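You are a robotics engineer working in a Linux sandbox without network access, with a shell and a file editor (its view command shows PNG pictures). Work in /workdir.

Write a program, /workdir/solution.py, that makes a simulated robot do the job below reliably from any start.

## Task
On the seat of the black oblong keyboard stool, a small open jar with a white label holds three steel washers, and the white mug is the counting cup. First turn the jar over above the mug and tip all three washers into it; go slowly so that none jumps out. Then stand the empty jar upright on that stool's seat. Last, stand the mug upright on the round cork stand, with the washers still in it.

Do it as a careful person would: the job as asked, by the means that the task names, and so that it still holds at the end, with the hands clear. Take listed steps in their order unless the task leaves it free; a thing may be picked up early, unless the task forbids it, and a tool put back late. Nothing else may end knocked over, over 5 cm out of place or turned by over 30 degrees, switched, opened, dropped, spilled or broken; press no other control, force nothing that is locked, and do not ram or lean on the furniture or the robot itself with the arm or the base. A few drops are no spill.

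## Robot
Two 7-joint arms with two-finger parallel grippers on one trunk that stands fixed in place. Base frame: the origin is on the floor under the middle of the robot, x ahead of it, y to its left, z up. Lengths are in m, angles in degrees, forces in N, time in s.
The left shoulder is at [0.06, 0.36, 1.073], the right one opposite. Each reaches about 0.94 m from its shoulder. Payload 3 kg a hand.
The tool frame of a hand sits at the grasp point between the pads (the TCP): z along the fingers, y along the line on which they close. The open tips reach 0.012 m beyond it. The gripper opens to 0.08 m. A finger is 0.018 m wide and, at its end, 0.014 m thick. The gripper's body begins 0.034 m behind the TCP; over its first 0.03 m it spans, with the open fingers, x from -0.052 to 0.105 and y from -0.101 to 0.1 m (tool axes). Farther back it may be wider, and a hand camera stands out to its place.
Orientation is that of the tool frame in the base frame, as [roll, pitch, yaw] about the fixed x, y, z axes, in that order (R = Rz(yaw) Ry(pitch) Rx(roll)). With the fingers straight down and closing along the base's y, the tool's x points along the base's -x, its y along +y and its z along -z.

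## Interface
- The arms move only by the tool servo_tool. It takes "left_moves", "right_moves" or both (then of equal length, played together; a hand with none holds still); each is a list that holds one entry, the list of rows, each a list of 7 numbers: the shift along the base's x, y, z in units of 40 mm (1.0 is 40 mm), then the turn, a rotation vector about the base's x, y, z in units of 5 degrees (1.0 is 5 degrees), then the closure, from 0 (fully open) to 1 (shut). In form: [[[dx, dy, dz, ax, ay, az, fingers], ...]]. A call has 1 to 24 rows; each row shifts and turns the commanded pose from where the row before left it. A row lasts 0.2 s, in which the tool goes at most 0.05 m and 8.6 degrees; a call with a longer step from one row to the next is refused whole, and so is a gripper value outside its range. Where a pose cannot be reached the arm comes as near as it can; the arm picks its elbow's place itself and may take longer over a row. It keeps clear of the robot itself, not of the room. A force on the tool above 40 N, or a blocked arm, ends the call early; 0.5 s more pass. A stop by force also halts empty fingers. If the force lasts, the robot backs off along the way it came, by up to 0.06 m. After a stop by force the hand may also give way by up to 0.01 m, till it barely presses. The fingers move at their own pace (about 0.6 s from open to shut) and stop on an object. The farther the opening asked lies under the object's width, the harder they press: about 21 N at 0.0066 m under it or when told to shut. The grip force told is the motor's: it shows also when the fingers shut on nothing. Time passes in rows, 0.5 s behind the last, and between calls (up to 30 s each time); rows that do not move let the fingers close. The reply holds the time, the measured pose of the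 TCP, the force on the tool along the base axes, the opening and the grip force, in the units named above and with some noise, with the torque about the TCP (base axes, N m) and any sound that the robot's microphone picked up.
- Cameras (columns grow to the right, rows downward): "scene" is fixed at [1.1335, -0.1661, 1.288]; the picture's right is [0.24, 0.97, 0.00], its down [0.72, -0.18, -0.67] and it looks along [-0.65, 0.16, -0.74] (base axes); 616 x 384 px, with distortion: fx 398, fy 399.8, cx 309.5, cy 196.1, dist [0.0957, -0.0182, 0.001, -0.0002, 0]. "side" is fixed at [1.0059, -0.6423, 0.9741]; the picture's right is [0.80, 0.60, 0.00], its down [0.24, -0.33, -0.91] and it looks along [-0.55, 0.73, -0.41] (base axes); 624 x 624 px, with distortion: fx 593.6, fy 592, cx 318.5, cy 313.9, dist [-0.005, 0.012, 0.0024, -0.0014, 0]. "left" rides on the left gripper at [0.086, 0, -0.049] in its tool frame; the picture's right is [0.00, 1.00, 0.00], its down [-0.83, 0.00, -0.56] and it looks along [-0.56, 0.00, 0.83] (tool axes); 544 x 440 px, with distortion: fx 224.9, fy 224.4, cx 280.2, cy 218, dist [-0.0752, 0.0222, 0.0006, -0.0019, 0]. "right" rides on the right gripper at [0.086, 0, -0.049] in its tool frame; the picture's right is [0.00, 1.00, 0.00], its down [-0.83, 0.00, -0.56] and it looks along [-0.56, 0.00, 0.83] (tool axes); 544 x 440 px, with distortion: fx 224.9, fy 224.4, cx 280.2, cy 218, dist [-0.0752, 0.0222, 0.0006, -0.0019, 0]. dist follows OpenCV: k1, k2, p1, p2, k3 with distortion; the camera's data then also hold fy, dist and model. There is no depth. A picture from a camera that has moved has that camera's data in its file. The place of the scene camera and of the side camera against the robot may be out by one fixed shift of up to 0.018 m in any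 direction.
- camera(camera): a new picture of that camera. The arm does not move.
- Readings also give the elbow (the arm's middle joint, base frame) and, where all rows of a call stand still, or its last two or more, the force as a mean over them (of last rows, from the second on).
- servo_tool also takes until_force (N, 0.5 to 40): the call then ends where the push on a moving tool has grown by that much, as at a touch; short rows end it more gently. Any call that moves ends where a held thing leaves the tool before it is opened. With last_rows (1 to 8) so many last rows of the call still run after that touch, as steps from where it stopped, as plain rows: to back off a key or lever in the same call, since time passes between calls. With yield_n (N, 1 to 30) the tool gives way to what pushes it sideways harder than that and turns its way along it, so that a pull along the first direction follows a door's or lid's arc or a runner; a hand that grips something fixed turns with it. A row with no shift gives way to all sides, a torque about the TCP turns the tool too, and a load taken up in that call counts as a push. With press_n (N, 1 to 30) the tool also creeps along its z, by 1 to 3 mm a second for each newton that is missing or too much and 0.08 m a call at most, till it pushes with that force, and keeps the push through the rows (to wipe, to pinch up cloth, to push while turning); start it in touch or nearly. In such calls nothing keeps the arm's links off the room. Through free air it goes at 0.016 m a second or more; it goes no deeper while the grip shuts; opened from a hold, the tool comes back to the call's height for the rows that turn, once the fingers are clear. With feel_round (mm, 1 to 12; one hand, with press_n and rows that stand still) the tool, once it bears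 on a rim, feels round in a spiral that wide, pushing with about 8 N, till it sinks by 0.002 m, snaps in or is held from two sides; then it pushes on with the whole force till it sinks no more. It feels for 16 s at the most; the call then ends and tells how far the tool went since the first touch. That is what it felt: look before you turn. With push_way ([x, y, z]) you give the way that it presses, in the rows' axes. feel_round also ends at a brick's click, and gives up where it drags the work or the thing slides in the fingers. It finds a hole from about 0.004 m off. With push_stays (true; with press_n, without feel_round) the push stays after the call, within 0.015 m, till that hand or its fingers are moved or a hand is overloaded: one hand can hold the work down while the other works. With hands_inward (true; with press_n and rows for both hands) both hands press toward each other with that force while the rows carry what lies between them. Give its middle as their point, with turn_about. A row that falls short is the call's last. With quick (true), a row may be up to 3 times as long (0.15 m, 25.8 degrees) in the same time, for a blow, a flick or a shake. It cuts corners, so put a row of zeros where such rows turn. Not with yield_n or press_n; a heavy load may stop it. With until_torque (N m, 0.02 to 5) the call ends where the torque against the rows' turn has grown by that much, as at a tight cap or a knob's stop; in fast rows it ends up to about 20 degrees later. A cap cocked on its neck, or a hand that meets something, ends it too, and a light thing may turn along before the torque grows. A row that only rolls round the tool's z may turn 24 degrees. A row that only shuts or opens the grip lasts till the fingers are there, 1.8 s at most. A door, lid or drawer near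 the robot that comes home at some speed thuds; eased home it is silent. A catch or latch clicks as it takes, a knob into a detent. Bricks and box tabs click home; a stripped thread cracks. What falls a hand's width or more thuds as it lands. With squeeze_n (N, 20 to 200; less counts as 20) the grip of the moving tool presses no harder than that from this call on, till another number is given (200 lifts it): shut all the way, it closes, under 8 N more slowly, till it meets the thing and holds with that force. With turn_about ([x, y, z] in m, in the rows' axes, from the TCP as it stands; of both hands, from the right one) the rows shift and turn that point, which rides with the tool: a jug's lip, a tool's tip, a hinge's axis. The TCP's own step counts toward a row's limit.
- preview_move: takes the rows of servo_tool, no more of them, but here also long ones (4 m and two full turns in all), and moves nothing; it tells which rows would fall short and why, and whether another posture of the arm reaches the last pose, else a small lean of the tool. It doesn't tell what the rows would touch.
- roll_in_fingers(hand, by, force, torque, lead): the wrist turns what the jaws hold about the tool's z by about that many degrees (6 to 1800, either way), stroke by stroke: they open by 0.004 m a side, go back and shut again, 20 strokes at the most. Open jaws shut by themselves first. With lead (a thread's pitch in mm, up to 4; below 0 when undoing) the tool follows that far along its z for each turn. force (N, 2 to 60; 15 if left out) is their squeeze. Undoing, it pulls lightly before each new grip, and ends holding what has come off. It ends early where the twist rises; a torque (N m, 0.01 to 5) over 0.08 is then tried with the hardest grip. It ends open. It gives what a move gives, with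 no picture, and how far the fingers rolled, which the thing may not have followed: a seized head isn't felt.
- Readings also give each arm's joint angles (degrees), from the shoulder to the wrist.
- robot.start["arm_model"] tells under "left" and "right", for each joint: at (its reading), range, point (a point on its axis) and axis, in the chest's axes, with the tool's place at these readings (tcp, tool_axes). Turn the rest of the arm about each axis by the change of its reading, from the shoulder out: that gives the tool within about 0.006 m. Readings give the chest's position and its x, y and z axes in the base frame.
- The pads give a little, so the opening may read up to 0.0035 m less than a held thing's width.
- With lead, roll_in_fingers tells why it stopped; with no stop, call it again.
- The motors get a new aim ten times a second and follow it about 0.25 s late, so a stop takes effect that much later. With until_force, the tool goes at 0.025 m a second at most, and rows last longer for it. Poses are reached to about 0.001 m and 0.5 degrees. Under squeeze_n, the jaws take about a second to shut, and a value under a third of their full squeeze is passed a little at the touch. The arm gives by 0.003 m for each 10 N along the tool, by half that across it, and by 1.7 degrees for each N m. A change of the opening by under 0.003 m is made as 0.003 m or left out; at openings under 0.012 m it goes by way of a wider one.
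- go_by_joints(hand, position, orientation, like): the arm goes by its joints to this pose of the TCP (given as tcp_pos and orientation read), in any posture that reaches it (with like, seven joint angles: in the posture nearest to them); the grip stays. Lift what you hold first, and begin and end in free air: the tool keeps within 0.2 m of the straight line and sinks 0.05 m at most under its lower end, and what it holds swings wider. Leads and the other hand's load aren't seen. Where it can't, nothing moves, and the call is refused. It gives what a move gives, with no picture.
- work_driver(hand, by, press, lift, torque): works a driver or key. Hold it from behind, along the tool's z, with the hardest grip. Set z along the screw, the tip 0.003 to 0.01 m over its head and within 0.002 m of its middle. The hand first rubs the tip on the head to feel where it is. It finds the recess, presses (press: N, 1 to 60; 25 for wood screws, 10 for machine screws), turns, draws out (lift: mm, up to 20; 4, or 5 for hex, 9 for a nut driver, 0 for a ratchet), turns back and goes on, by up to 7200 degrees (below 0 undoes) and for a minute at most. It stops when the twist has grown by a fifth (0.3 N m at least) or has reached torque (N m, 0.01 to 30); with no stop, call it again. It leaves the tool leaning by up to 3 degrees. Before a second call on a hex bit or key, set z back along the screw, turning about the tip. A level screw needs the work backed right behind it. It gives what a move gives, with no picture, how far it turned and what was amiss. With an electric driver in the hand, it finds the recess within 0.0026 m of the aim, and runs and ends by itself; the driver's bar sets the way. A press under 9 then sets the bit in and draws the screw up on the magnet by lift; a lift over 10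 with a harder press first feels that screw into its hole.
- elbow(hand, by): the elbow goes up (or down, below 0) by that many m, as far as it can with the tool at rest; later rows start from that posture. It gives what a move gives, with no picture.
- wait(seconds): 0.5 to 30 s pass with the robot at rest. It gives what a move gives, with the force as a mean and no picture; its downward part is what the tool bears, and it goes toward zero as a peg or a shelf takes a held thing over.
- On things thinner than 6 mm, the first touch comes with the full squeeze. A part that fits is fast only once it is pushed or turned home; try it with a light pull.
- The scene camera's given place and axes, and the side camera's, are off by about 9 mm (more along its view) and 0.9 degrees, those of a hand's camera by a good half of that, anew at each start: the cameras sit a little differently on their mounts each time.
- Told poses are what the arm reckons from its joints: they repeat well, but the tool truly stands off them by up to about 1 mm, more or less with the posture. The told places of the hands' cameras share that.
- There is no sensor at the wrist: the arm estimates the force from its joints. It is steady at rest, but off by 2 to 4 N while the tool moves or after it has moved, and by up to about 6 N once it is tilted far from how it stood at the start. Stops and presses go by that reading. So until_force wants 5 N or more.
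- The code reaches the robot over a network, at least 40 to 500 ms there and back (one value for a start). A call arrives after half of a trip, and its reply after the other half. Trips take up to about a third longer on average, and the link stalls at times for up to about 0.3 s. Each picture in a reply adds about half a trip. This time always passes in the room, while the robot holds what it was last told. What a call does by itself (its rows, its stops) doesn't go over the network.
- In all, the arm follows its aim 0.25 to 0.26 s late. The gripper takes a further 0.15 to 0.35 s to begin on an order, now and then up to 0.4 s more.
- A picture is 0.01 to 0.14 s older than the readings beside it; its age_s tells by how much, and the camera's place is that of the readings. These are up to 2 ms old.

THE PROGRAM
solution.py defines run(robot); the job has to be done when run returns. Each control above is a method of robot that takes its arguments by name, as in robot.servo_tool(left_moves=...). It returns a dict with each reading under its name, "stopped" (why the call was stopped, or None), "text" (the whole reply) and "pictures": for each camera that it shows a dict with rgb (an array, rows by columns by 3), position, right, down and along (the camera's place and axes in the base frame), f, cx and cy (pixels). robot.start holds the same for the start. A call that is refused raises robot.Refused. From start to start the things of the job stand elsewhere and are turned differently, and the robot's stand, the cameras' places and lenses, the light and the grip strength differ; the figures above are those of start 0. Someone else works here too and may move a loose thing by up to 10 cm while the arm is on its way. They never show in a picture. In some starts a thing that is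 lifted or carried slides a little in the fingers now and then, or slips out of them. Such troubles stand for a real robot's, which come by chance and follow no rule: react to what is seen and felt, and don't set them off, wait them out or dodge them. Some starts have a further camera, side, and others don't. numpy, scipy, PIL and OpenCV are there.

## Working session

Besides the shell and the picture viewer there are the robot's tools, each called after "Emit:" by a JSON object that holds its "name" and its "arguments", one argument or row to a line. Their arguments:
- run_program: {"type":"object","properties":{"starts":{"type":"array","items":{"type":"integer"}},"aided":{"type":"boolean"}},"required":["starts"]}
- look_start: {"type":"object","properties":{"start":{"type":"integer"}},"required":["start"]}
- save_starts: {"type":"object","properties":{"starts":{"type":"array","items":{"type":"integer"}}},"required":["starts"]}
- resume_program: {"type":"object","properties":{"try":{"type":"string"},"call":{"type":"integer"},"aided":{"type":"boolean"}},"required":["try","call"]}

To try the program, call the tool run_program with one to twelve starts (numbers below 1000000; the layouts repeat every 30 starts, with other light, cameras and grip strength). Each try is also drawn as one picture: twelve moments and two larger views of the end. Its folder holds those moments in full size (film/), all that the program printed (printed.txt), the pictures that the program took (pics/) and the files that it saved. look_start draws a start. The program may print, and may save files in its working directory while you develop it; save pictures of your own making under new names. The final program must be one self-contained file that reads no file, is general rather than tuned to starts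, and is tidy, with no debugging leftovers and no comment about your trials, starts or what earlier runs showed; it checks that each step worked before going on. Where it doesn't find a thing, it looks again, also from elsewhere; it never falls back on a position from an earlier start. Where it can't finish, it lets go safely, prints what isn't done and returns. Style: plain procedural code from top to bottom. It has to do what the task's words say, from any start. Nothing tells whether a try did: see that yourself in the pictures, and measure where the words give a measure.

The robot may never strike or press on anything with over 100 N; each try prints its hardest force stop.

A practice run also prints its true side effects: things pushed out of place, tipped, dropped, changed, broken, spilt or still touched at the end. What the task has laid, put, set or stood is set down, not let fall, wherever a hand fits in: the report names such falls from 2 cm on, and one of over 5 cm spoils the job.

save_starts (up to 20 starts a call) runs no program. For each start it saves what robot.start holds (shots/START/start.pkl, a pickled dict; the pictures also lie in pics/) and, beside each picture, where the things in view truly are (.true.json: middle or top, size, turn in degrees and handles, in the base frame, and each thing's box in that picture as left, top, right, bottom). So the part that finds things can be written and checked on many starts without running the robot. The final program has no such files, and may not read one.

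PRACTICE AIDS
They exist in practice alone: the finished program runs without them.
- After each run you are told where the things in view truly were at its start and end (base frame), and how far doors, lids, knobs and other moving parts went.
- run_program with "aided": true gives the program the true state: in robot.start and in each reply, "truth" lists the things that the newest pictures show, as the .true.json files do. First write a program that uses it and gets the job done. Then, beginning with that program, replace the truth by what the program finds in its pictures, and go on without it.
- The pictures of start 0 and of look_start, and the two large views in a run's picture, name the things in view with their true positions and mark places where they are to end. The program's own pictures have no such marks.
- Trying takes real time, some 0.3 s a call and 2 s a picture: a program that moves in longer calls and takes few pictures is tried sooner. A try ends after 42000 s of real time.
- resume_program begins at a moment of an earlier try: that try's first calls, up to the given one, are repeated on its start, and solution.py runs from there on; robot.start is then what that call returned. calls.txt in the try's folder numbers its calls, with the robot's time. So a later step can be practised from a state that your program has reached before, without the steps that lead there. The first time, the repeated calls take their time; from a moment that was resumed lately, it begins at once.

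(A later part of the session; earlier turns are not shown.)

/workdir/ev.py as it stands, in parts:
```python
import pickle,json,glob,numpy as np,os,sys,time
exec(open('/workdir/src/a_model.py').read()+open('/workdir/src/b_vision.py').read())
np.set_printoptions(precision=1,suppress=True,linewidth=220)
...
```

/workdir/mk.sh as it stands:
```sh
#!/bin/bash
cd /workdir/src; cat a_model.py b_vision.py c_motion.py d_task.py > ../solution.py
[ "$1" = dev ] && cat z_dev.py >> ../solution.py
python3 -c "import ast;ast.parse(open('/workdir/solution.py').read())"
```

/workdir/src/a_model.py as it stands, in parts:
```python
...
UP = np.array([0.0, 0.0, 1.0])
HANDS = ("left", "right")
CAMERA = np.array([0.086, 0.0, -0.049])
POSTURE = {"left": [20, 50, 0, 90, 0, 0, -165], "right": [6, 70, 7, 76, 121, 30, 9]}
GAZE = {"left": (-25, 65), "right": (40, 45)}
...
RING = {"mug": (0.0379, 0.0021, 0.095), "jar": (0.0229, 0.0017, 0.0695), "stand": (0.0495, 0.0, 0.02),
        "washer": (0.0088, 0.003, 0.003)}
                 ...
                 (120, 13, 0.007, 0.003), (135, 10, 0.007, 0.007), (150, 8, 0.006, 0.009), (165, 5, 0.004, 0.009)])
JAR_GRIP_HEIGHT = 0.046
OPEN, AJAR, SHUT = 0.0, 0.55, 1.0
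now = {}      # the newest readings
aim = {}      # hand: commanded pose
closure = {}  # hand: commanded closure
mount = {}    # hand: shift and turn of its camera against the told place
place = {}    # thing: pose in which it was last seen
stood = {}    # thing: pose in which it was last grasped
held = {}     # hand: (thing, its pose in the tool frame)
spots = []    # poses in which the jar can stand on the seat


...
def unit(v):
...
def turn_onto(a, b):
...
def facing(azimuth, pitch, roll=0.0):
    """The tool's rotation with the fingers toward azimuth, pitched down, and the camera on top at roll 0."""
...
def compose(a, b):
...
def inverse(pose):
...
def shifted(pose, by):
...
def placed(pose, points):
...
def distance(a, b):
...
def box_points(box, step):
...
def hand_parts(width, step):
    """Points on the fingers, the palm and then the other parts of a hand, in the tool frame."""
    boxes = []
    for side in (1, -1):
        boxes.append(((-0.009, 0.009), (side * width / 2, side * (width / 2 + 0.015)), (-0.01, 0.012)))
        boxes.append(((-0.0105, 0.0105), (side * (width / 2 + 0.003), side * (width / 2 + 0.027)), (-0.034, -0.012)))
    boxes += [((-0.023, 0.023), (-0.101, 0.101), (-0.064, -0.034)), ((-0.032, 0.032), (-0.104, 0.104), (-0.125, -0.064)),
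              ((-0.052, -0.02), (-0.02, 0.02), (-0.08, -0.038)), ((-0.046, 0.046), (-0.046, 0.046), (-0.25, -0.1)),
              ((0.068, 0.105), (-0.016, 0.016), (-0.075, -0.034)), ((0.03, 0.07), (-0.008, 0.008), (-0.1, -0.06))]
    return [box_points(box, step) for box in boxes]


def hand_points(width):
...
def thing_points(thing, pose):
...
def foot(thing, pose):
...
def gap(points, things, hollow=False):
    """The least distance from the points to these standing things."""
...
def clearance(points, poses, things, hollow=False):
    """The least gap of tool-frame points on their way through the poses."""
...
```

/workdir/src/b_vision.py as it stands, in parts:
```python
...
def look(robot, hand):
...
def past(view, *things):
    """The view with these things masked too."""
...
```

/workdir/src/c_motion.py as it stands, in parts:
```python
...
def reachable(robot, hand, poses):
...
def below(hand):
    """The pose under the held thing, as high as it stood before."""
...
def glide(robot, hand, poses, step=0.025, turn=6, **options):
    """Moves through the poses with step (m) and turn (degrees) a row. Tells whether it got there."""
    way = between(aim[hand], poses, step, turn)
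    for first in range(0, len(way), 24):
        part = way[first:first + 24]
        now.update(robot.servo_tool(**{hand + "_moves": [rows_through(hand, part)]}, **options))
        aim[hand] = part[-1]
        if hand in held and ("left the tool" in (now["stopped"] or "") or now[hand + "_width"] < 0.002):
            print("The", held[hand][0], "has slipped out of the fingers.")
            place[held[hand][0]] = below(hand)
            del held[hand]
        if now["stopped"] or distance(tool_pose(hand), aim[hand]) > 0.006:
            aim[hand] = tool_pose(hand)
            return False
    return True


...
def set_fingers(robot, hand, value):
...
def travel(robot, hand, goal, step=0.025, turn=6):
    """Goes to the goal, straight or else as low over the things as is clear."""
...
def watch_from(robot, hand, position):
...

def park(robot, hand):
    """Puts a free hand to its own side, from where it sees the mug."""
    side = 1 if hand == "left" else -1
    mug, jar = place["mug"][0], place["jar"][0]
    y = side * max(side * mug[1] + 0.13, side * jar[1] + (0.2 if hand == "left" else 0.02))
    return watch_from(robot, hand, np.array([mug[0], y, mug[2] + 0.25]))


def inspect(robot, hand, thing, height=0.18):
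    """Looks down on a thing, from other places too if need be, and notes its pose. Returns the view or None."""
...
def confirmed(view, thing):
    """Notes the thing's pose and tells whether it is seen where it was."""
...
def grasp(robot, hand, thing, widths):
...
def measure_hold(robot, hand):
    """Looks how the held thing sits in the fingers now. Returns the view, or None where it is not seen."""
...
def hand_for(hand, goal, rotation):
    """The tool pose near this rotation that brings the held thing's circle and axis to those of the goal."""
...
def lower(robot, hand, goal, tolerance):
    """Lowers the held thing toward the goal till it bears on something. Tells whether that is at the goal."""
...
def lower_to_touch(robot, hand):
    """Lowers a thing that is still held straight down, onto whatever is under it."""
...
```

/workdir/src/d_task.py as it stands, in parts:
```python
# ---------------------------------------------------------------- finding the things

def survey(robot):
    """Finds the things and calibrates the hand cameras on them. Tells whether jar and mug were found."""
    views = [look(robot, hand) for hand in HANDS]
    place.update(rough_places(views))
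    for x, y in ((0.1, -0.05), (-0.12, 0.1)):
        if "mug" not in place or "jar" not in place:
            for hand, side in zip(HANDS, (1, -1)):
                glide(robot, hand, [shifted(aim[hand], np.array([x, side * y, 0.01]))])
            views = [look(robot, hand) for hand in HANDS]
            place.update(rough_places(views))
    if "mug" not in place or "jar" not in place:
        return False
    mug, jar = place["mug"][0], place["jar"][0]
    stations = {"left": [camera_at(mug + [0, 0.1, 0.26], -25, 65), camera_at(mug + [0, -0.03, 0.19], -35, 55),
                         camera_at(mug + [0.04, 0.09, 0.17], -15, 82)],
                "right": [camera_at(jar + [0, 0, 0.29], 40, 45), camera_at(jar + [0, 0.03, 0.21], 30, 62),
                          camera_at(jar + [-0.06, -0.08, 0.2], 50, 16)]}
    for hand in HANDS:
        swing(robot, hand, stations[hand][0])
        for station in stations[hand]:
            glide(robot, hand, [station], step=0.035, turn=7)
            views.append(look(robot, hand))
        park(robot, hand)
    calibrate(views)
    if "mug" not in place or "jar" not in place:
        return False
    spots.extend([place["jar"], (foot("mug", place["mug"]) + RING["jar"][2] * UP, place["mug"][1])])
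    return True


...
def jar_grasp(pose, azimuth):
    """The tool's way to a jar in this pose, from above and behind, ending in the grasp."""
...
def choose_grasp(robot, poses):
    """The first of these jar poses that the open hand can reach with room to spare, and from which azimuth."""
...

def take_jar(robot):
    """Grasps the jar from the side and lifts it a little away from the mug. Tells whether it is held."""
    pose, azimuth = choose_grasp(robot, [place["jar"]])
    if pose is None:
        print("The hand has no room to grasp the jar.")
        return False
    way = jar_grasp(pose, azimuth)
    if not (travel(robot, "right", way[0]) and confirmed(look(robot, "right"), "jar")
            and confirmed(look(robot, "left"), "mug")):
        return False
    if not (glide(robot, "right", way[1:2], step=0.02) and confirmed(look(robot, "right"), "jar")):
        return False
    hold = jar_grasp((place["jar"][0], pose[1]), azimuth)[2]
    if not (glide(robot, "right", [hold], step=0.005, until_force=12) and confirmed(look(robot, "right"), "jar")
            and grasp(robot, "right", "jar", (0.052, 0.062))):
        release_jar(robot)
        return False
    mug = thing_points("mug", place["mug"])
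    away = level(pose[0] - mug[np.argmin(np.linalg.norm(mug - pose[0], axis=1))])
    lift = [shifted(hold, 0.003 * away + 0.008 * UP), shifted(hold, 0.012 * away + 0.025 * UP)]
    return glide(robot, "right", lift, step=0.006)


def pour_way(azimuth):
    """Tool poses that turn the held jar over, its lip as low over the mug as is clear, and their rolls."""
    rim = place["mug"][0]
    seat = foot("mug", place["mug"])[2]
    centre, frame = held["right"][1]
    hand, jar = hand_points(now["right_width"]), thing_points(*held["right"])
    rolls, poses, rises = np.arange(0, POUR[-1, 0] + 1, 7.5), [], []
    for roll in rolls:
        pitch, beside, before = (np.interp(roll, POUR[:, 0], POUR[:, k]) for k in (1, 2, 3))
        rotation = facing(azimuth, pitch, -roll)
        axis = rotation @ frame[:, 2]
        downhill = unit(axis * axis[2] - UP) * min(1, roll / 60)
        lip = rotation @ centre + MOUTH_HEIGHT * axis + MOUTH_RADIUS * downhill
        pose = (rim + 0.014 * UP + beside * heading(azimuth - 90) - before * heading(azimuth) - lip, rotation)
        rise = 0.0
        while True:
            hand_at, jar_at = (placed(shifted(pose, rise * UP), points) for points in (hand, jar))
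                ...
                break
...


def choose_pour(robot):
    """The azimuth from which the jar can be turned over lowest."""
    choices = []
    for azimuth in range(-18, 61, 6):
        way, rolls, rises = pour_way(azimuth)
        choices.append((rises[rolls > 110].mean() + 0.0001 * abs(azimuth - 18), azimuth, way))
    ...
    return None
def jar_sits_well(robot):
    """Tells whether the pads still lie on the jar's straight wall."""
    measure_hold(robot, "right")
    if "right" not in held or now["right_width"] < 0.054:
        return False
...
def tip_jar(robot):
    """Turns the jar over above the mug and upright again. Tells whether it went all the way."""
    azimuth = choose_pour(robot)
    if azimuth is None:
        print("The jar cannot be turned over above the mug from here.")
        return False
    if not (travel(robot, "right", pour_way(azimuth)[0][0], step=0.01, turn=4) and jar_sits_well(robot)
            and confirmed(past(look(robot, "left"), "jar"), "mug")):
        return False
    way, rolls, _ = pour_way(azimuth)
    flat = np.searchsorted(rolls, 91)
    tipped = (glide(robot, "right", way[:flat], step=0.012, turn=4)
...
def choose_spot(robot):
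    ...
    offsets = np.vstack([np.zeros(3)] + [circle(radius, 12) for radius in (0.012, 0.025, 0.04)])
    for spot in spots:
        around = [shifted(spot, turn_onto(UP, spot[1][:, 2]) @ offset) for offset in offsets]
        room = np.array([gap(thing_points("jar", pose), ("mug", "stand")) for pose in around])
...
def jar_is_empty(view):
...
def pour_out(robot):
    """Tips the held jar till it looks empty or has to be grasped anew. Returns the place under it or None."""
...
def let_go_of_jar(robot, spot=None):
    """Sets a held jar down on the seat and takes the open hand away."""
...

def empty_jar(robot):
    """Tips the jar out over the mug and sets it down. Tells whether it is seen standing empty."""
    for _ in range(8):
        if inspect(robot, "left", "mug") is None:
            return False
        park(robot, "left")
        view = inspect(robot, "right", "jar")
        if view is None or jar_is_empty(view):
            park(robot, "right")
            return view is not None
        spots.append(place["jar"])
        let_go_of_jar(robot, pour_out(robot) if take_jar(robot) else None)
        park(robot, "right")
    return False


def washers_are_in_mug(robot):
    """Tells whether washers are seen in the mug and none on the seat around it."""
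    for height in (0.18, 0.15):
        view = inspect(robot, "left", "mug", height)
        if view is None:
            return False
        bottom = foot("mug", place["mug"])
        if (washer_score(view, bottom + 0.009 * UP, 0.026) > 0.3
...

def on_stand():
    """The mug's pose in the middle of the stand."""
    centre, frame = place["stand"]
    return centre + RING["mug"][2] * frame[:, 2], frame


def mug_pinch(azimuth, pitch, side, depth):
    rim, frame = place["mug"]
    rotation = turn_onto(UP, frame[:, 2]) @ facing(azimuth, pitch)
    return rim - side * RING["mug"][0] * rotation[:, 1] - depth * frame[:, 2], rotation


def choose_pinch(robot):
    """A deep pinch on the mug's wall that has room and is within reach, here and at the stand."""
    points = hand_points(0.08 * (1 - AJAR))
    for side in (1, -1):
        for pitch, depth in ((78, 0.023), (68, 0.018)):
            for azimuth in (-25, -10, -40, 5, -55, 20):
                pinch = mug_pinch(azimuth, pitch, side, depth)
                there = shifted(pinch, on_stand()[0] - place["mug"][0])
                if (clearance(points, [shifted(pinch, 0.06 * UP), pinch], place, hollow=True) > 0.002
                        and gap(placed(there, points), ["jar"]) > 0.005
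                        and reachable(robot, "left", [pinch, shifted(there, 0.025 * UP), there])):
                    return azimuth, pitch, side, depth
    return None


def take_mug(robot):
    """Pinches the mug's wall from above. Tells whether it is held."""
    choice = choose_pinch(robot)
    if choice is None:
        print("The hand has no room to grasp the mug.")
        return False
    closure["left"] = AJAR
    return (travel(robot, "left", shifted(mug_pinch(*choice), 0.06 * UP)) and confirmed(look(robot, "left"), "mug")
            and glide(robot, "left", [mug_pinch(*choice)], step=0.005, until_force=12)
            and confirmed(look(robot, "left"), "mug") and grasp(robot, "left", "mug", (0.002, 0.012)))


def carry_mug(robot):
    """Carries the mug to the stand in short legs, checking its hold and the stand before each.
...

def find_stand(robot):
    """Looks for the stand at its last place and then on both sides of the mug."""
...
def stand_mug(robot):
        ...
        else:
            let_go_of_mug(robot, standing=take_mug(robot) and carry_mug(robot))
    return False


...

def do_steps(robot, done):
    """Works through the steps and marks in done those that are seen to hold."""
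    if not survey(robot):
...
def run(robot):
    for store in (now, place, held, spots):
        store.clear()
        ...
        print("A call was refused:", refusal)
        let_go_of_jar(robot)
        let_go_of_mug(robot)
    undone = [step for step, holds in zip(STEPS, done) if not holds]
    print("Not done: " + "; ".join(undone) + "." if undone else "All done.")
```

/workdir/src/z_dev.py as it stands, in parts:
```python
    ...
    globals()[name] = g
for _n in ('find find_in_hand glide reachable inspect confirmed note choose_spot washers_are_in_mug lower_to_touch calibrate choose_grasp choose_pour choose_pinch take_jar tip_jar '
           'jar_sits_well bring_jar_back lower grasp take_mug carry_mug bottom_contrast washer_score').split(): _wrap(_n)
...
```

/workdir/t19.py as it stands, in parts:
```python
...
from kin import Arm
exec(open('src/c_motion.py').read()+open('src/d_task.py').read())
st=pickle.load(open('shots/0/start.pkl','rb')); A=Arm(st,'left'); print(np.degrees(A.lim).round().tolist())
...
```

```bash
cd /workdir && python3 - <<'E'
def sub(f,a,b,n=1):
    s=open(f).read(); assert s.count(a)==n,(f,a,s.count(a)); open(f,'w').write(s.replace(a,b))
A,B,C,D='src/a_model.py','src/b_vision.py','src/c_motion.py','src/d_task.py'
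sub(A,'''place = {}    # thing: pose in which it was last seen
''','''first = {}    # thing: pose in which it was first seen
place = {}    # thing: pose in which it was last seen
''')
sub(A,'''spots = []    # poses in which the jar can stand on the seat
''','')
sub(A,'''HANDS = ("left", "right")
''','''HANDS = ("left", "right")
SIDE = {"left": 1, "right": -1}
''')
sub(A,"JAR_GRIP_HEIGHT = 0.046","JAR_GRIP_HEIGHT, JAR_GRIP_WIDTH = 0.046, 0.057")
sub(A,'''    boxes += [((-0.023, 0.023), (-0.101, 0.101), (-0.064, -0.034)), ((-0.032, 0.032), (-0.104, 0.104), (-0.125, -0.064)),
              ((-0.052, -0.02), (-0.02, 0.02), (-0.08, -0.038)), ((-0.046, 0.046), (-0.046, 0.046), (-0.25, -0.1)),
              ((0.068, 0.105), (-0.016, 0.016), (-0.075, -0.034)), ((0.03, 0.07), (-0.008, 0.008), (-0.1, -0.06))]
    return [box_points(box, step) for box in boxes]
''','''    return [box_points(box, step) for box in boxes + HAND_BODY]
''')
sub(A,'''POSTURE = {''','''# The gripper's body as boxes in the tool frame, the palm first.
HAND_BODY = [((-0.023, 0.023), (-0.101, 0.101), (-0.064, -0.034)), ((-0.032, 0.032), (-0.104, 0.104), (-0.125, -0.064)),
             ((-0.052, -0.02), (-0.02, 0.02), (-0.08, -0.038)), ((-0.046, 0.046), (-0.046, 0.046), (-0.25, -0.1)),
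             ((0.068, 0.105), (-0.016, 0.016), (-0.075, -0.034)), ((0.03, 0.07), (-0.008, 0.008), (-0.1, -0.06))]
# Each arm's working posture, and the azimuth and pitch at which its hand watches.
POSTURE = {''')
sub(C,"for first in range(0, len(way), 24):\n        part = way[first:first + 24]","for row in range(0, len(way), 24):\n        part = way[row:row + 24]")
sub(C,'''def park(robot, hand):
    """Puts a free hand to its own side, from where it sees the mug."""
    side = 1 if hand == "left" else -1
    mug, jar = place["mug"][0], place["jar"][0]
    y = side * max(side * mug[1] + 0.13, side * jar[1] + (0.2 if hand == "left" else 0.02))
    return watch_from(robot, hand, np.array([mug[0], y, mug[2] + 0.25]))
''','''def park(robot, hand, farther=0.0):
    """Puts a free hand to its own side, from where it sees the mug."""
    side, mug, jar = SIDE[hand], place["mug"][0], place["jar"][0]
    out = max(side * mug[1] + 0.13, side * jar[1] + (0.2 if hand == "left" else 0.02)) + farther
    return watch_from(robot, hand, np.array([mug[0], side * out, mug[2] + 0.25]))
''')
s=open(D).read()
sec=lambda n:'# ---------------------------------------------------------------- '+n
survey=s[:s.index(sec('the jar'))]
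survey=survey.replace('''    if "mug" not in place or "jar" not in place:
        return False
    spots.extend([place["jar"], (foot("mug", place["mug"]) + RING["jar"][2] * UP, place["mug"][1])])
    return True
''','''    first.update(place)
    return "mug" in place and "jar" in place
''').replace('''            for hand, side in zip(HANDS, (1, -1)):
                glide(robot, hand, [shifted(aim[hand], np.array([x, side * y, 0.01]))])''','''            for hand in HANDS:
                glide(robot, hand, [shifted(aim[hand], np.array([x, SIDE[hand] * y, 0.01]))])''')
jar=s[s.index(sec('the jar')):s.index('def empty_jar')].replace(sec('the jar'),sec('handling the jar'))
def rep(t,a,b):
    assert t.count(a)==1,a
    return t.replace(a,b)
jar=rep(jar,'''def take_jar(robot):
    """Grasps the jar from the side and lifts it a little away from the mug. Tells whether it is held."""
    pose, azimuth = choose_grasp(robot, [place["jar"]])
    if pose is None:
        print("The hand has no room to grasp the jar.")
        return False
''','''def take_jar(robot, azimuth):
    """Grasps the jar from the side and lifts it a little away from the mug. Tells whether it is held."""
    pose = place["jar"]
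''')
jar=rep(jar,'''def pour_way(azimuth):
    """Tool poses that turn the held jar over, its lip as low over the mug as is clear, and their rolls."""''','''def pour_way(in_hand, azimuth):
    """Tool poses that turn the jar over with its lip as low over the mug as is clear, their rolls and rises."""''')
jar=rep(jar,'''    centre, frame = held["right"][1]
    hand, jar = hand_points(now["right_width"]), thing_points(*held["right"])''','''    centre, frame = in_hand
    hand, jar = hand_points(JAR_GRIP_WIDTH), thing_points("jar", in_hand)''')
jar=rep(jar,'''def choose_pour(robot):
    """The azimuth from which the jar can be turned over lowest."""''','''def choose_pour(robot, in_hand):
    """The azimuth from which the jar, held like this, can be turned over lowest, or None."""''')
jar=rep(jar,"way, rolls, rises = pour_way(azimuth)","way, rolls, rises = pour_way(in_hand, azimuth)")
jar=rep(jar,'''    azimuth = choose_pour(robot)
    if azimuth is None:
        print("The jar cannot be turned over above the mug from here.")
        return False
    if not (travel(robot, "right", pour_way(azimuth)[0][0], step=0.01, turn=4) and jar_sits_well(robot)
            and confirmed(past(look(robot, "left"), "jar"), "mug")):
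        return False
    way, rolls, _ = pour_way(azimuth)
''','''    azimuth = choose_pour(robot, held["right"][1])
    if azimuth is None:
        return False
    way, _, _ = pour_way(held["right"][1], azimuth)
    if not (travel(robot, "right", way[0], step=0.01, turn=4) and jar_sits_well(robot)
            and confirmed(past(look(robot, "left"), "jar"), "mug")):
        return False
    way, rolls, _ = pour_way(held["right"][1], azimuth)
''')
jar=rep(jar,'now["right_width"] < 0.054','now["right_width"] < JAR_GRIP_WIDTH - 0.003')
jar=rep(jar,'''    for spot in spots:
''','''    for spot in (first["jar"], stood["jar"], (foot("mug", first["mug"]) + RING["jar"][2] * UP, first["mug"][1])):
''')
mug=sec('handling the mug')+'''

def on_stand():
    """The mug's pose in the middle of the stand."""
    centre, frame = place["stand"]
    return centre + RING["mug"][2] * frame[:, 2], frame


def mug_pinch(azimuth, pitch, side, depth):
    rim, frame = place["mug"]
    rotation = turn_onto(UP, frame[:, 2]) @ facing(azimuth, pitch)
    return rim - side * RING["mug"][0] * rotation[:, 1] - depth * frame[:, 2], rotation


def choose_pinch(robot, hand, goal):
    """A deep pinch on the mug's wall that has room and is within reach, here and at the goal, or None."""
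    points = hand_points(0.08 * (1 - AJAR))
    for side in (1, -1):
        for pitch, depth in ((78, 0.023), (68, 0.018)):
            for azimuth in SIDE[hand] * np.array([-25, -10, -40, 5, -55, 20]):
                pinch = mug_pinch(azimuth, pitch, side, depth)
                there = shifted(pinch, goal[0] - place["mug"][0])
                if (clearance(points, [shifted(pinch, 0.06 * UP), pinch], place, hollow=True) > 0.002
                        and gap(placed(there, points), ["jar"]) > 0.005
                        and reachable(robot, hand, [pinch, shifted(there, 0.025 * UP), there])):
                    return azimuth, pitch, side, depth
    return None


def take_mug(robot, hand, choice):
    """Pinches the mug's wall from above. Tells whether it is held."""
    closure[hand] = AJAR
    return (travel(robot, hand, shifted(mug_pinch(*choice), 0.06 * UP)) and confirmed(look(robot, hand), "mug")
            and glide(robot, hand, [mug_pinch(*choice)], step=0.005, until_force=12)
            and confirmed(look(robot, hand), "mug") and grasp(robot, hand, "mug", (0.002, 0.012)))


def carry_mug(robot, hand, spot):
    """Carries the mug to a spot of the seat, or else to the stand, checking hold and stand before each leg.

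    A mug that has slid too far is lowered on the way. Tells whether it stands on something."""
    for leg in range(8):
        if not measure_hold(robot, hand):
            return False
        in_place = spot or any(confirmed(past(look(robot, other), "mug"), "stand") for other in HANDS)
        goal = spot or on_stand()
        to_go = (goal[0] - place["mug"][0]) * [1, 1, 0]
        pinch_depth = -placed(inverse(held[hand][1]), np.zeros(3))[2]
        if pinch_depth < 0.012 and gap(thing_points("mug", below(hand)), ("jar", "stand")) > 0.005:
            return lower(robot, hand, below(hand), 0.008)
        if leg and in_place and np.linalg.norm(to_go) < 0.005 and lower(robot, hand, goal, 0.008):
            return True
        if hand not in held:
            return False
        over = shifted(hand_for(hand, goal, aim[hand][1]), 0.022 * UP)
        if leg == 0:
            over = shifted(aim[hand], UP * max(over[0][2] - aim[hand][0][2], 0.02))
        elif np.linalg.norm(to_go) > 0.125:
            over = shifted(over, -0.105 * unit(to_go))
        travel(robot, hand, over, step=0.01, turn=3)
    return False


def let_go_of_mug(robot, hand, standing=False):
    """Takes the hand off the mug, after setting it back on the seat if it still hangs in the fingers."""
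    if hand in held and not standing:
        travel(robot, hand, shifted(hand_for(hand, stood["mug"], aim[hand][1]), 0.04 * UP), step=0.01, turn=3)
        lower_to_touch(robot, hand)
    set_fingers(robot, hand, AJAR)
    glide(robot, hand, [shifted(aim[hand], 0.07 * UP)], step=0.012)
    closure[hand] = OPEN


def move_mug(robot, hand, spot=None):
    """Has a go at standing the mug on a spot of the seat, or else on the stand. Tells whether the hand can."""
    choice = choose_pinch(robot, hand, spot or on_stand())
    if choice:
        let_go_of_mug(robot, hand, standing=take_mug(robot, hand, choice) and carry_mug(robot, hand, spot))
    return bool(choice)


def move_mug_aside(robot):
    """Has a go at setting the mug between its first place and the stand, well clear of the jar."""
    along = (first.get("stand", first["mug"])[0] - first["mug"][0]) * [1, 1, 0]
    spots = [(first["mug"][0] + share * along, turn_onto(place["mug"][1][:, 2], UP) @ place["mug"][1])
             for share in (0, 0.15, 0.3, 0.45)]
    spots = [spot for spot in spots if distance(spot, place["mug"]) > 0.02
             and gap(thing_points("mug", spot), ("jar", "stand")) > 0.008]
    if not spots:
        return False
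    spot = max(spots, key=lambda spot: min(gap(thing_points("mug", spot), ["jar"]), 0.045))
    for hand, other in (HANDS, HANDS[::-1]):
        park(robot, other, farther=0.2 if hand == "right" else 0.0)
        if move_mug(robot, hand, spot):
            park(robot, hand)
            return True
    return False


'''
steps=sec('the steps')+'''

def empty_jar(robot):
    """Tips the jar out over the mug and sets it down. Tells whether it is seen standing empty."""
    for _ in range(10):
        if inspect(robot, "left", "mug") is None:
            return False
        park(robot, "left")
        view = inspect(robot, "right", "jar")
        if view is None or jar_is_empty(view):
            park(robot, "right")
            return view is not None
        pose, azimuth = choose_grasp(robot, [place["jar"]])
        if pose and choose_pour(robot, compose(inverse(jar_grasp(pose, azimuth)[2]), pose)) is not None:
            let_go_of_jar(robot, pour_out(robot) if take_jar(robot, azimuth) else None)
            park(robot, "right")
        elif not move_mug_aside(robot):
            print("There is no room to take the jar and turn it over above the mug.")
            return False
    return False


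'''+s[s.index('def washers_are_in_mug'):s.index(sec('the mug'))]+s[s.index('def find_stand'):s.index(sec('the job'))]
steps=rep(steps,'''        else:
            let_go_of_mug(robot, standing=take_mug(robot) and carry_mug(robot))
''','''        elif not (move_mug(robot, "left") or move_mug_aside(robot)):
            print("No hand can take the mug to the stand.")
            return False
''')
steps=rep(steps,"for _ in range(8):","for _ in range(10):")
job=s[s.index('def do_steps'):]
job=rep(job,"(now, place, held, spots)","(now, first, place, held)")
job=rep(job,'''        let_go_of_jar(robot)
        let_go_of_mug(robot)
''','''        for hand, (thing, _) in list(held.items()):
            if thing == "jar":
                let_go_of_jar(robot)
            else:
                let_go_of_mug(robot, hand)
''')
open(D,'w').write(survey+jar+mug+steps+job)
sub('src/z_dev.py',"inspect confirmed note","inspect move_mug move_mug_aside note")
E
./mk.sh dev; grep -n 'first' solution.py | head -30; ./mk.sh; awk 'length>120' solution.py; wc solution.py
```

```text
18:# The gripper's body as boxes in the tool frame, the palm first.
46:first = {}    # thing: pose in which it was first seen
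670:    first.update(place)
685:    """The first of these jar poses that the open hand can reach with room to spare, and from which azimuth."""
802:    for spot in (first["jar"], stood["jar"], (foot("mug", first["mug"]) + RING["jar"][2] * UP, first["mug"][1])):
938:    """Has a go at setting the mug between its first place and the stand, well clear of the jar."""
939:    along = (first.get("stand", first["mug"])[0] - first["mug"][0]) * [1, 1, 0]
940:    spots = [(first["mug"][0] + share * along, turn_onto(place["mug"][1][:, 2], UP) @ place["mug"][1])
1042:    for store in (now, first, place, held):
 1058  5813 46253 solution.py
```

```bash
cd /workdir && cat > src/y_scen.py <<'E'


# ================= scenario harness: the robot itself displaces a thing first
_survey = survey
def survey(robot):
    ok = _survey(robot)
    k = int(round(robot.start['left_tcp_pos'][0] * 1e4) + round(robot.start['right_tcp_pos'][1] * 1e4)) % len(SCEN)
    thing, d = SCEN[k]; print('scenario', thing, d)
    inspect(robot, "left", "mug"); park(robot, "left"); inspect(robot, "right", "jar"); park(robot, "right")
    P = dict(place); tilt = turn_onto(UP, unit(np.array([0.02 + d[0] * 2.0, 0, 1])))
    f = foot(thing, place[thing]) + np.array([d[0], d[1], -d[0] ** 2])
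    R = turn_onto(place[thing][1][:, 2], tilt[:, 2]) @ place[thing][1]
    spot = (f + RING[thing][2] * R[:, 2], R)
    if thing == 'mug':
        for hand, other in (HANDS, HANDS[::-1]):
            park(robot, other, farther=0.2 if hand == "right" else 0.0)
            if move_mug(robot, hand, spot): print('by', hand); park(robot, hand); break
    else:
        pose, az = choose_grasp(robot, [place['jar']]); take_jar(robot, az); measure_hold(robot, 'right')
        travel(robot, 'right', shifted(hand_for('right', spot, aim['right'][1]), 0.02 * UP), step=0.01); let_go_of_jar(robot, spot)
    print('now at', place[thing][0].round(3), now['time_s'])
    place.update(P); park(robot, 'left'); park(robot, 'right')
    return ok
E
./mk.sh dev; cat src/y_scen.py >> solution.py; echo "SCEN=[('mug',(0.065,-0.065)),('mug',(-0.07,-0.07)),('mug',(0.06,0.085)),('jar',(0.06,-0.03)),('jar',(-0.07,-0.04))]" >> solution.py
python3 - <<'E'
import pickle,glob
for s in sorted(int(d.split('/')[1]) for d in glob.glob('shots/*')):
    try: st=pickle.load(open(f'shots/{s}/start.pkl','rb'))
    except: continue
    print(s,int(round(st['left_tcp_pos'][0]*1e4)+round(st['right_tcp_pos'][1]*1e4))%5,end='; ')
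E
```

```text
0 2; 1 1; 2 4; 3 2; 4 1; 5 1; 6 1; 7 3; 8 3; 9 3; 10 2; 11 0; 12 2; 13 1; 14 1; 15 2; 16 3; 17 3; 18 0; 19 2; 20 2; 21 1; 22 4; 23 3; 24 2; 25 1; 26 0; 27 1; 28 4; 29 4; 30 0; 31 2; 32 1; 33 4; 35 0; 41 4; 71 4; 101 3; 131 0; 
```

Emit:
{"name": "run_program", "arguments": {
  "starts": [18,26,30,1,4,21,0,12,7,9,2,22],
  "aided": true
}}

```text
start 18: the program ran to its end; ended at 215 s after 203 calls; force stops 0; side effects: none; picture: runs/014_start18/film.png
truly, at the start (base frame, m): small jar middle [0.652, -0.16, 0.509], turned -90.0 degrees; mug middle [0.652, -0.071, 0.514], turned -92.0 degrees; washer middle [0.65, -0.16, 0.477], turned -90.0 degrees; cork record stand middle [0.667, 0.137, 0.474], turned -93.0 degrees
truly, at the end (base frame, m): small jar middle [0.642, -0.167, 0.51], turned -89.0 degrees; mug middle [0.67, 0.123, 0.532], turned -89.0 degrees; washer middle [0.657, 0.152, 0.493], turned -63.0 degrees; washer middle [0.657, 0.147, 0.496], turned -11.0 degrees; stool seat top [0.651, -0.052, 0.468], turned -100.0 degrees; cork record stand middle [0.668, 0.137, 0.474], turned -93.0 degrees; keyboard stool middle [0.651, -0.052, 0.234], turned -100.0 degrees
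scenario mug (0.065, -0.065)
by right
now at [ 0.73  -0.118  0.56 ] 62.3
All done.

start 26: the program ran to its end; ended at 242 s after 203 calls; force stops 0; side effects: none; picture: runs/014_start26/film.png
truly, at the start (base frame, m): small jar middle [0.652, -0.16, 0.509], turned -90.0 degrees; mug middle [0.652, -0.071, 0.514], turned -92.0 degrees; washer middle [0.65, -0.16, 0.472], turned -90.0 degrees; washer middle [0.65, -0.16, 0.477], turned -90.0 degrees; stool seat top [0.651, -0.052, 0.468], turned -100.0 degrees; cork record stand middle [0.668, 0.132, 0.474], turned -90.0 degrees
truly, at the end (base frame, m): small jar middle [0.641, -0.166, 0.51], turned -90.0 degrees; mug middle [0.669, 0.118, 0.533], turned -87.0 degrees; washer middle [0.689, 0.139, 0.492], turned -155.0 degrees; washer middle [0.665, 0.126, 0.493], turned 174.0 degrees; washer middle [0.666, 0.144, 0.493], turned -109.0 degrees; stool seat top [0.651, -0.052, 0.468], turned -100.0 degrees; cork record stand middle [0.668, 0.132, 0.474], turned -90.0 degrees; keyboard stool middle [0.651, -0.052, 0.234], turned -100.0 degrees
truly, parts that move: stool clamp knob turns from 0 (shut) to 360 (open) degrees: 360 at the start, 360 to 360 on the way, 360 at the end
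scenario mug (0.065, -0.065)
by right
now at [ 0.73  -0.116  0.559] 71.9
All done.

start 30: the program ran to its end; ended at 165 s after 138 calls; force stops 0; side effects: none; picture: runs/014_start30/film.png
truly, at the start (base frame, m): small jar middle [0.652, -0.11, 0.509], turned -90.0 degrees; mug middle [0.652, -0.021, 0.514], turned -92.0 degrees; washer middle [0.65, -0.11, 0.472], turned -90.0 degrees; washer middle [0.65, -0.11, 0.474], turned -90.0 degrees; washer middle [0.65, -0.11, 0.477], turned -90.0 degrees; stool seat top [0.651, -0.002, 0.468], turned -100.0 degrees; cork record stand middle [0.667, 0.185, 0.474], turned -91.0 degrees
truly, at the end (base frame, m): small jar middle [0.654, -0.111, 0.509], turned -85.0 degrees; mug middle [0.666, 0.173, 0.532], turned -94.0 degrees; washer middle [0.668, 0.199, 0.496], turned -89.0 degrees; washer middle [0.662, 0.2, 0.494], turned -157.0 degrees; washer middle [0.663, 0.197, 0.491], turned -151.0 degrees; stool seat top [0.651, -0.002, 0.468], turned -100.0 degrees; cork record stand middle [0.667, 0.185, 0.474], turned -91.0 degrees; keyboard stool middle [0.651, -0.002, 0.234], turned -100.0 degrees
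scenario mug (0.065, -0.065)
by right
now at [0.682 0.067 0.563] 48.3
All done.

start 1: the program ran to its end; ended at 206 s after 152 calls; force stops 0; side effects: none; picture: runs/014_start1/film.png
truly, at the start (base frame, m): small jar middle [0.652, -0.21, 0.509], turned -90.0 degrees; mug middle [0.652, -0.121, 0.514], turned -92.0 degrees; washer middle [0.65, -0.21, 0.472], turned -90.0 degrees; washer middle [0.65, -0.21, 0.474], turned -90.0 degrees; washer middle [0.65, -0.21, 0.477], turned -90.0 degrees; stool seat top [0.651, -0.102, 0.468], turned -100.0 degrees; cork record stand middle [0.668, 0.084, 0.474], turned -88.0 degrees
truly, at the end (base frame, m): small jar middle [0.651, -0.209, 0.509], turned -90.0 degrees; mug middle [0.668, 0.07, 0.533], turned -89.0 degrees; washer middle [0.654, 0.094, 0.494], turned -172.0 degrees; washer middle [0.684, 0.087, 0.492], turned 16.0 degrees; washer middle [0.654, 0.082, 0.492], turned 149.0 degrees; stool seat top [0.651, -0.102, 0.468], turned -100.0 degrees; cork record stand middle [0.668, 0.084, 0.474], turned -88.0 degrees; keyboard stool middle [0.651, -0.102, 0.234], turned -100.0 degrees
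truly, parts that move: stool clamp knob turns from 0 (shut) to 360 (open) degrees: 360 at the start, 360 to 360 on the way, 360 at the end
scenario mug (-0.07, -0.07)
by left
now at [ 0.57  -0.172  0.562] 64.0
All done.

start 4: the program ran to its end; ended at 251 s after 152 calls; force stops 0; side effects: none; picture: runs/014_start4/film.png
truly, at the start (base frame, m): small jar middle [0.652, -0.21, 0.509], turned -90.0 degrees; mug middle [0.652, -0.121, 0.514], turned -92.0 degrees; stool seat top [0.651, -0.102, 0.468], turned -100.0 degrees; cork record stand middle [0.667, 0.088, 0.474], turned -89.0 degrees
truly, at the end (base frame, m): small jar middle [0.655, -0.213, 0.509], turned -82.0 degrees; mug middle [0.665, 0.073, 0.532], turned -93.0 degrees; washer middle [0.674, 0.09, 0.492], turned -60.0 degrees; washer middle [0.651, 0.084, 0.494], turned 145.0 degrees; stool seat top [0.651, -0.102, 0.468], turned -100.0 degrees; cork record stand middle [0.667, 0.088, 0.474], turned -89.0 degrees; keyboard stool middle [0.651, -0.102, 0.234], turned -100.0 degrees
truly, parts that move: stool clamp knob turns from 0 (shut) to 360 (open) degrees: 360 at the start, 360 to 360 on the way, 360 at the end
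scenario mug (-0.07, -0.07)
by left
now at [ 0.57  -0.171  0.563] 73.7
All done.

start 21: the program ran to its end; ended at 223 s after 153 calls; force stops 0; side effects: none; picture: runs/014_start21/film.png
truly, at the start (base frame, m): small jar middle [0.652, -0.16, 0.509], turned -90.0 degrees; mug middle [0.652, -0.071, 0.514], turned -92.0 degrees; stool seat top [0.651, -0.052, 0.468], turned -100.0 degrees; cork record stand middle [0.668, 0.134, 0.474], turned -89.0 degrees
truly, at the end (base frame, m): small jar middle [0.656, -0.16, 0.509], turned -90.0 degrees; mug middle [0.666, 0.12, 0.533], turned -95.0 degrees; washer middle [0.657, 0.116, 0.497], turned 21.0 degrees; washer middle [0.66, 0.135, 0.495], turned 162.0 degrees; washer middle [0.667, 0.131, 0.492], turned 169.0 degrees; stool seat top [0.651, -0.052, 0.468], turned -100.0 degrees; cork record stand middle [0.668, 0.134, 0.474], turned -89.0 degrees; keyboard stool middle [0.651, -0.052, 0.234], turned -100.0 degrees
truly, parts that move: stool clamp knob turns from 0 (shut) to 360 (open) degrees: 360 at the start, 360 to 360 on the way, 360 at the end
scenario mug (-0.07, -0.07)
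by left
now at [ 0.571 -0.12   0.563] 67.3
All done.

start 0: the program ran to its end; ended at 196 s after 144 calls; force stops 0; side effects: none; picture: runs/014_start0/film.png
truly, at the start (base frame, m): small jar middle [0.652, -0.11, 0.509], turned -90.0 degrees; mug middle [0.652, -0.021, 0.514], turned -92.0 degrees; washer middle [0.65, -0.11, 0.472], turned -90.0 degrees; washer middle [0.65, -0.11, 0.474], turned -90.0 degrees; washer middle [0.65, -0.11, 0.477], turned -90.0 degrees; stool seat top [0.651, -0.002, 0.468], turned -100.0 degrees; cork record stand middle [0.668, 0.181, 0.474], turned -89.0 degrees
truly, at the end (base frame, m): small jar middle [0.654, -0.109, 0.509], turned -90.0 degrees; mug middle [0.669, 0.169, 0.533], turned -89.0 degrees; washer middle [0.664, 0.191, 0.496], turned 141.0 degrees; washer middle [0.663, 0.185, 0.494], turned 115.0 degrees; washer middle [0.682, 0.191, 0.492], turned 138.0 degrees; stool seat top [0.651, -0.002, 0.468], turned -100.0 degrees; cork record stand middle [0.668, 0.182, 0.474], turned -89.0 degrees; keyboard stool middle [0.651, -0.002, 0.234], turned -100.0 degrees
scenario mug (0.06, 0.085)
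by left
now at [0.725 0.083 0.562] 66.8
All done.

start 12: the program ran to its end; ended at 229 s after 127 calls; force stops 0; side effects: none; picture: runs/014_start12/film.png
truly, at the start (base frame, m): small jar middle [0.652, -0.11, 0.509], turned -90.0 degrees; mug middle [0.652, -0.021, 0.514], turned -92.0 degrees; washer middle [0.65, -0.11, 0.472], turned -90.0 degrees; washer middle [0.65, -0.11, 0.474], turned -90.0 degrees; washer middle [0.65, -0.11, 0.477], turned -90.0 degrees; stool seat top [0.651, -0.002, 0.468], turned -100.0 degrees; cork record stand middle [0.667, 0.183, 0.474], turned -90.0 degrees
truly, at the end (base frame, m): small jar middle [0.657, -0.112, 0.509], turned -90.0 degrees; mug middle [0.668, 0.17, 0.533], turned -89.0 degrees; washer middle [0.642, 0.199, 0.502], turned 30.0 degrees; washer middle [0.669, 0.19, 0.493], turned 20.0 degrees; washer middle [0.687, 0.189, 0.492], turned 130.0 degrees; stool seat top [0.651, -0.002, 0.468], turned -100.0 degrees; cork record stand middle [0.667, 0.183, 0.474], turned -90.0 degrees; keyboard stool middle [0.651, -0.002, 0.234], turned -100.0 degrees
scenario mug (0.06, 0.085)
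by left
now at [0.725 0.08  0.562] 78.8
All done.

start 7: the program ran to its end; ended at 206 s after 125 calls; force stops 0; side effects: none; picture: runs/014_start7/film.png
truly, at the start (base frame, m): small jar middle [0.652, -0.21, 0.509], turned -90.0 degrees; mug middle [0.652, -0.121, 0.514], turned -92.0 degrees; washer middle [0.65, -0.21, 0.472], turned -90.0 degrees; washer middle [0.65, -0.21, 0.474], turned -90.0 degrees; washer middle [0.65, -0.21, 0.477], turned -90.0 degrees; stool seat top [0.651, -0.102, 0.468], turned -100.0 degrees; cork record stand middle [0.668, 0.086, 0.474], turned -90.0 degrees
truly, at the end (base frame, m): small jar middle [0.653, -0.234, 0.509], turned -85.0 degrees; mug middle [0.667, 0.072, 0.532], turned -91.0 degrees; washer middle [0.689, 0.086, 0.492], turned 115.0 degrees; washer middle [0.666, 0.083, 0.495], turned -162.0 degrees; washer middle [0.658, 0.09, 0.492], turned 113.0 degrees; stool seat top [0.651, -0.102, 0.468], turned -100.0 degrees; cork record stand middle [0.668, 0.086, 0.474], turned -90.0 degrees; keyboard stool middle [0.651, -0.102, 0.234], turned -100.0 degrees
scenario jar (0.06, -0.03)
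now at [ 0.719 -0.239  0.533] 67.8
All done.

start 9: the program ran to its end; ended at 170 s after 125 calls; force stops 0; side effects: none; picture: runs/014_start9/film.png
truly, at the start (base frame, m): small jar middle [0.652, -0.11, 0.509], turned -90.0 degrees; mug middle [0.652, -0.021, 0.514], turned -92.0 degrees; washer middle [0.65, -0.11, 0.472], turned -90.0 degrees; washer middle [0.65, -0.11, 0.474], turned -90.0 degrees; washer middle [0.65, -0.11, 0.477], turned -90.0 degrees; stool seat top [0.651, -0.002, 0.468], turned -100.0 degrees; cork record stand middle [0.667, 0.183, 0.474], turned -91.0 degrees
truly, at the end (base frame, m): small jar middle [0.653, -0.134, 0.509], turned -85.0 degrees; mug middle [0.669, 0.17, 0.533], turned -89.0 degrees; washer middle [0.691, 0.188, 0.496], turned -103.0 degrees; washer middle [0.691, 0.188, 0.494], turned -107.0 degrees; washer middle [0.673, 0.178, 0.493], turned -121.0 degrees; stool seat top [0.651, -0.002, 0.468], turned -100.0 degrees; cork record stand middle [0.667, 0.183, 0.474], turned -91.0 degrees; keyboard stool middle [0.651, -0.002, 0.234], turned -100.0 degrees
scenario jar (0.06, -0.03)
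now at [ 0.722 -0.14   0.533] 56.5
All done.

start 2: the program ran to its end; ended at 164 s after 125 calls; force stops 0; side effects: none; picture: runs/014_start2/film.png
truly, at the start (base frame, m): small jar middle [0.652, -0.16, 0.509], turned -90.0 degrees; mug middle [0.652, -0.071, 0.514], turned -92.0 degrees; washer middle [0.65, -0.16, 0.472], turned -90.0 degrees; washer middle [0.65, -0.16, 0.474], turned -90.0 degrees; washer middle [0.65, -0.16, 0.477], turned -90.0 degrees; stool seat top [0.651, -0.052, 0.468], turned -100.0 degrees; cork record stand middle [0.667, 0.133, 0.474], turned -92.0 degrees
truly, at the end (base frame, m): small jar middle [0.652, -0.184, 0.51], turned -90.0 degrees; mug middle [0.667, 0.12, 0.533], turned -91.0 degrees; washer middle [0.648, 0.142, 0.492], turned -12.0 degrees; washer middle [0.679, 0.131, 0.495], turned -164.0 degrees; washer middle [0.672, 0.143, 0.492], turned -151.0 degrees; stool seat top [0.651, -0.052, 0.468], turned -100.0 degrees; cork record stand middle [0.667, 0.133, 0.474], turned -92.0 degrees; keyboard stool middle [0.651, -0.052, 0.234], turned -100.0 degrees
scenario jar (-0.07, -0.04)
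now at [ 0.573 -0.198  0.536] 53.7
All done.

start 22: the program ran to its end; ended at 186 s after 125 calls; force stops 0; side effects: none; picture: runs/014_start22/film.png
truly, at the start (base frame, m): small jar middle [0.652, -0.16, 0.509], turned -90.0 degrees; mug middle [0.652, -0.071, 0.514], turned -92.0 degrees; washer middle [0.65, -0.16, 0.472], turned -90.0 degrees; washer middle [0.65, -0.16, 0.474], turned -90.0 degrees; washer middle [0.65, -0.16, 0.477], turned -90.0 degrees; cork record stand middle [0.667, 0.134, 0.474], turned -91.0 degrees
truly, at the end (base frame, m): small jar middle [0.648, -0.189, 0.51], turned -89.0 degrees; mug middle [0.666, 0.121, 0.533], turned -94.0 degrees; washer middle [0.66, 0.156, 0.493], turned 123.0 degrees; washer middle [0.669, 0.147, 0.493], turned -173.0 degrees; washer middle [0.673, 0.135, 0.492], turned 160.0 degrees; stool seat top [0.651, -0.052, 0.468], turned -100.0 degrees; cork record stand middle [0.667, 0.134, 0.474], turned -91.0 degrees; keyboard stool middle [0.651, -0.052, 0.234], turned -100.0 degrees
scenario jar (-0.07, -0.04)
now at [ 0.572 -0.2    0.535] 60.2
All done.
```

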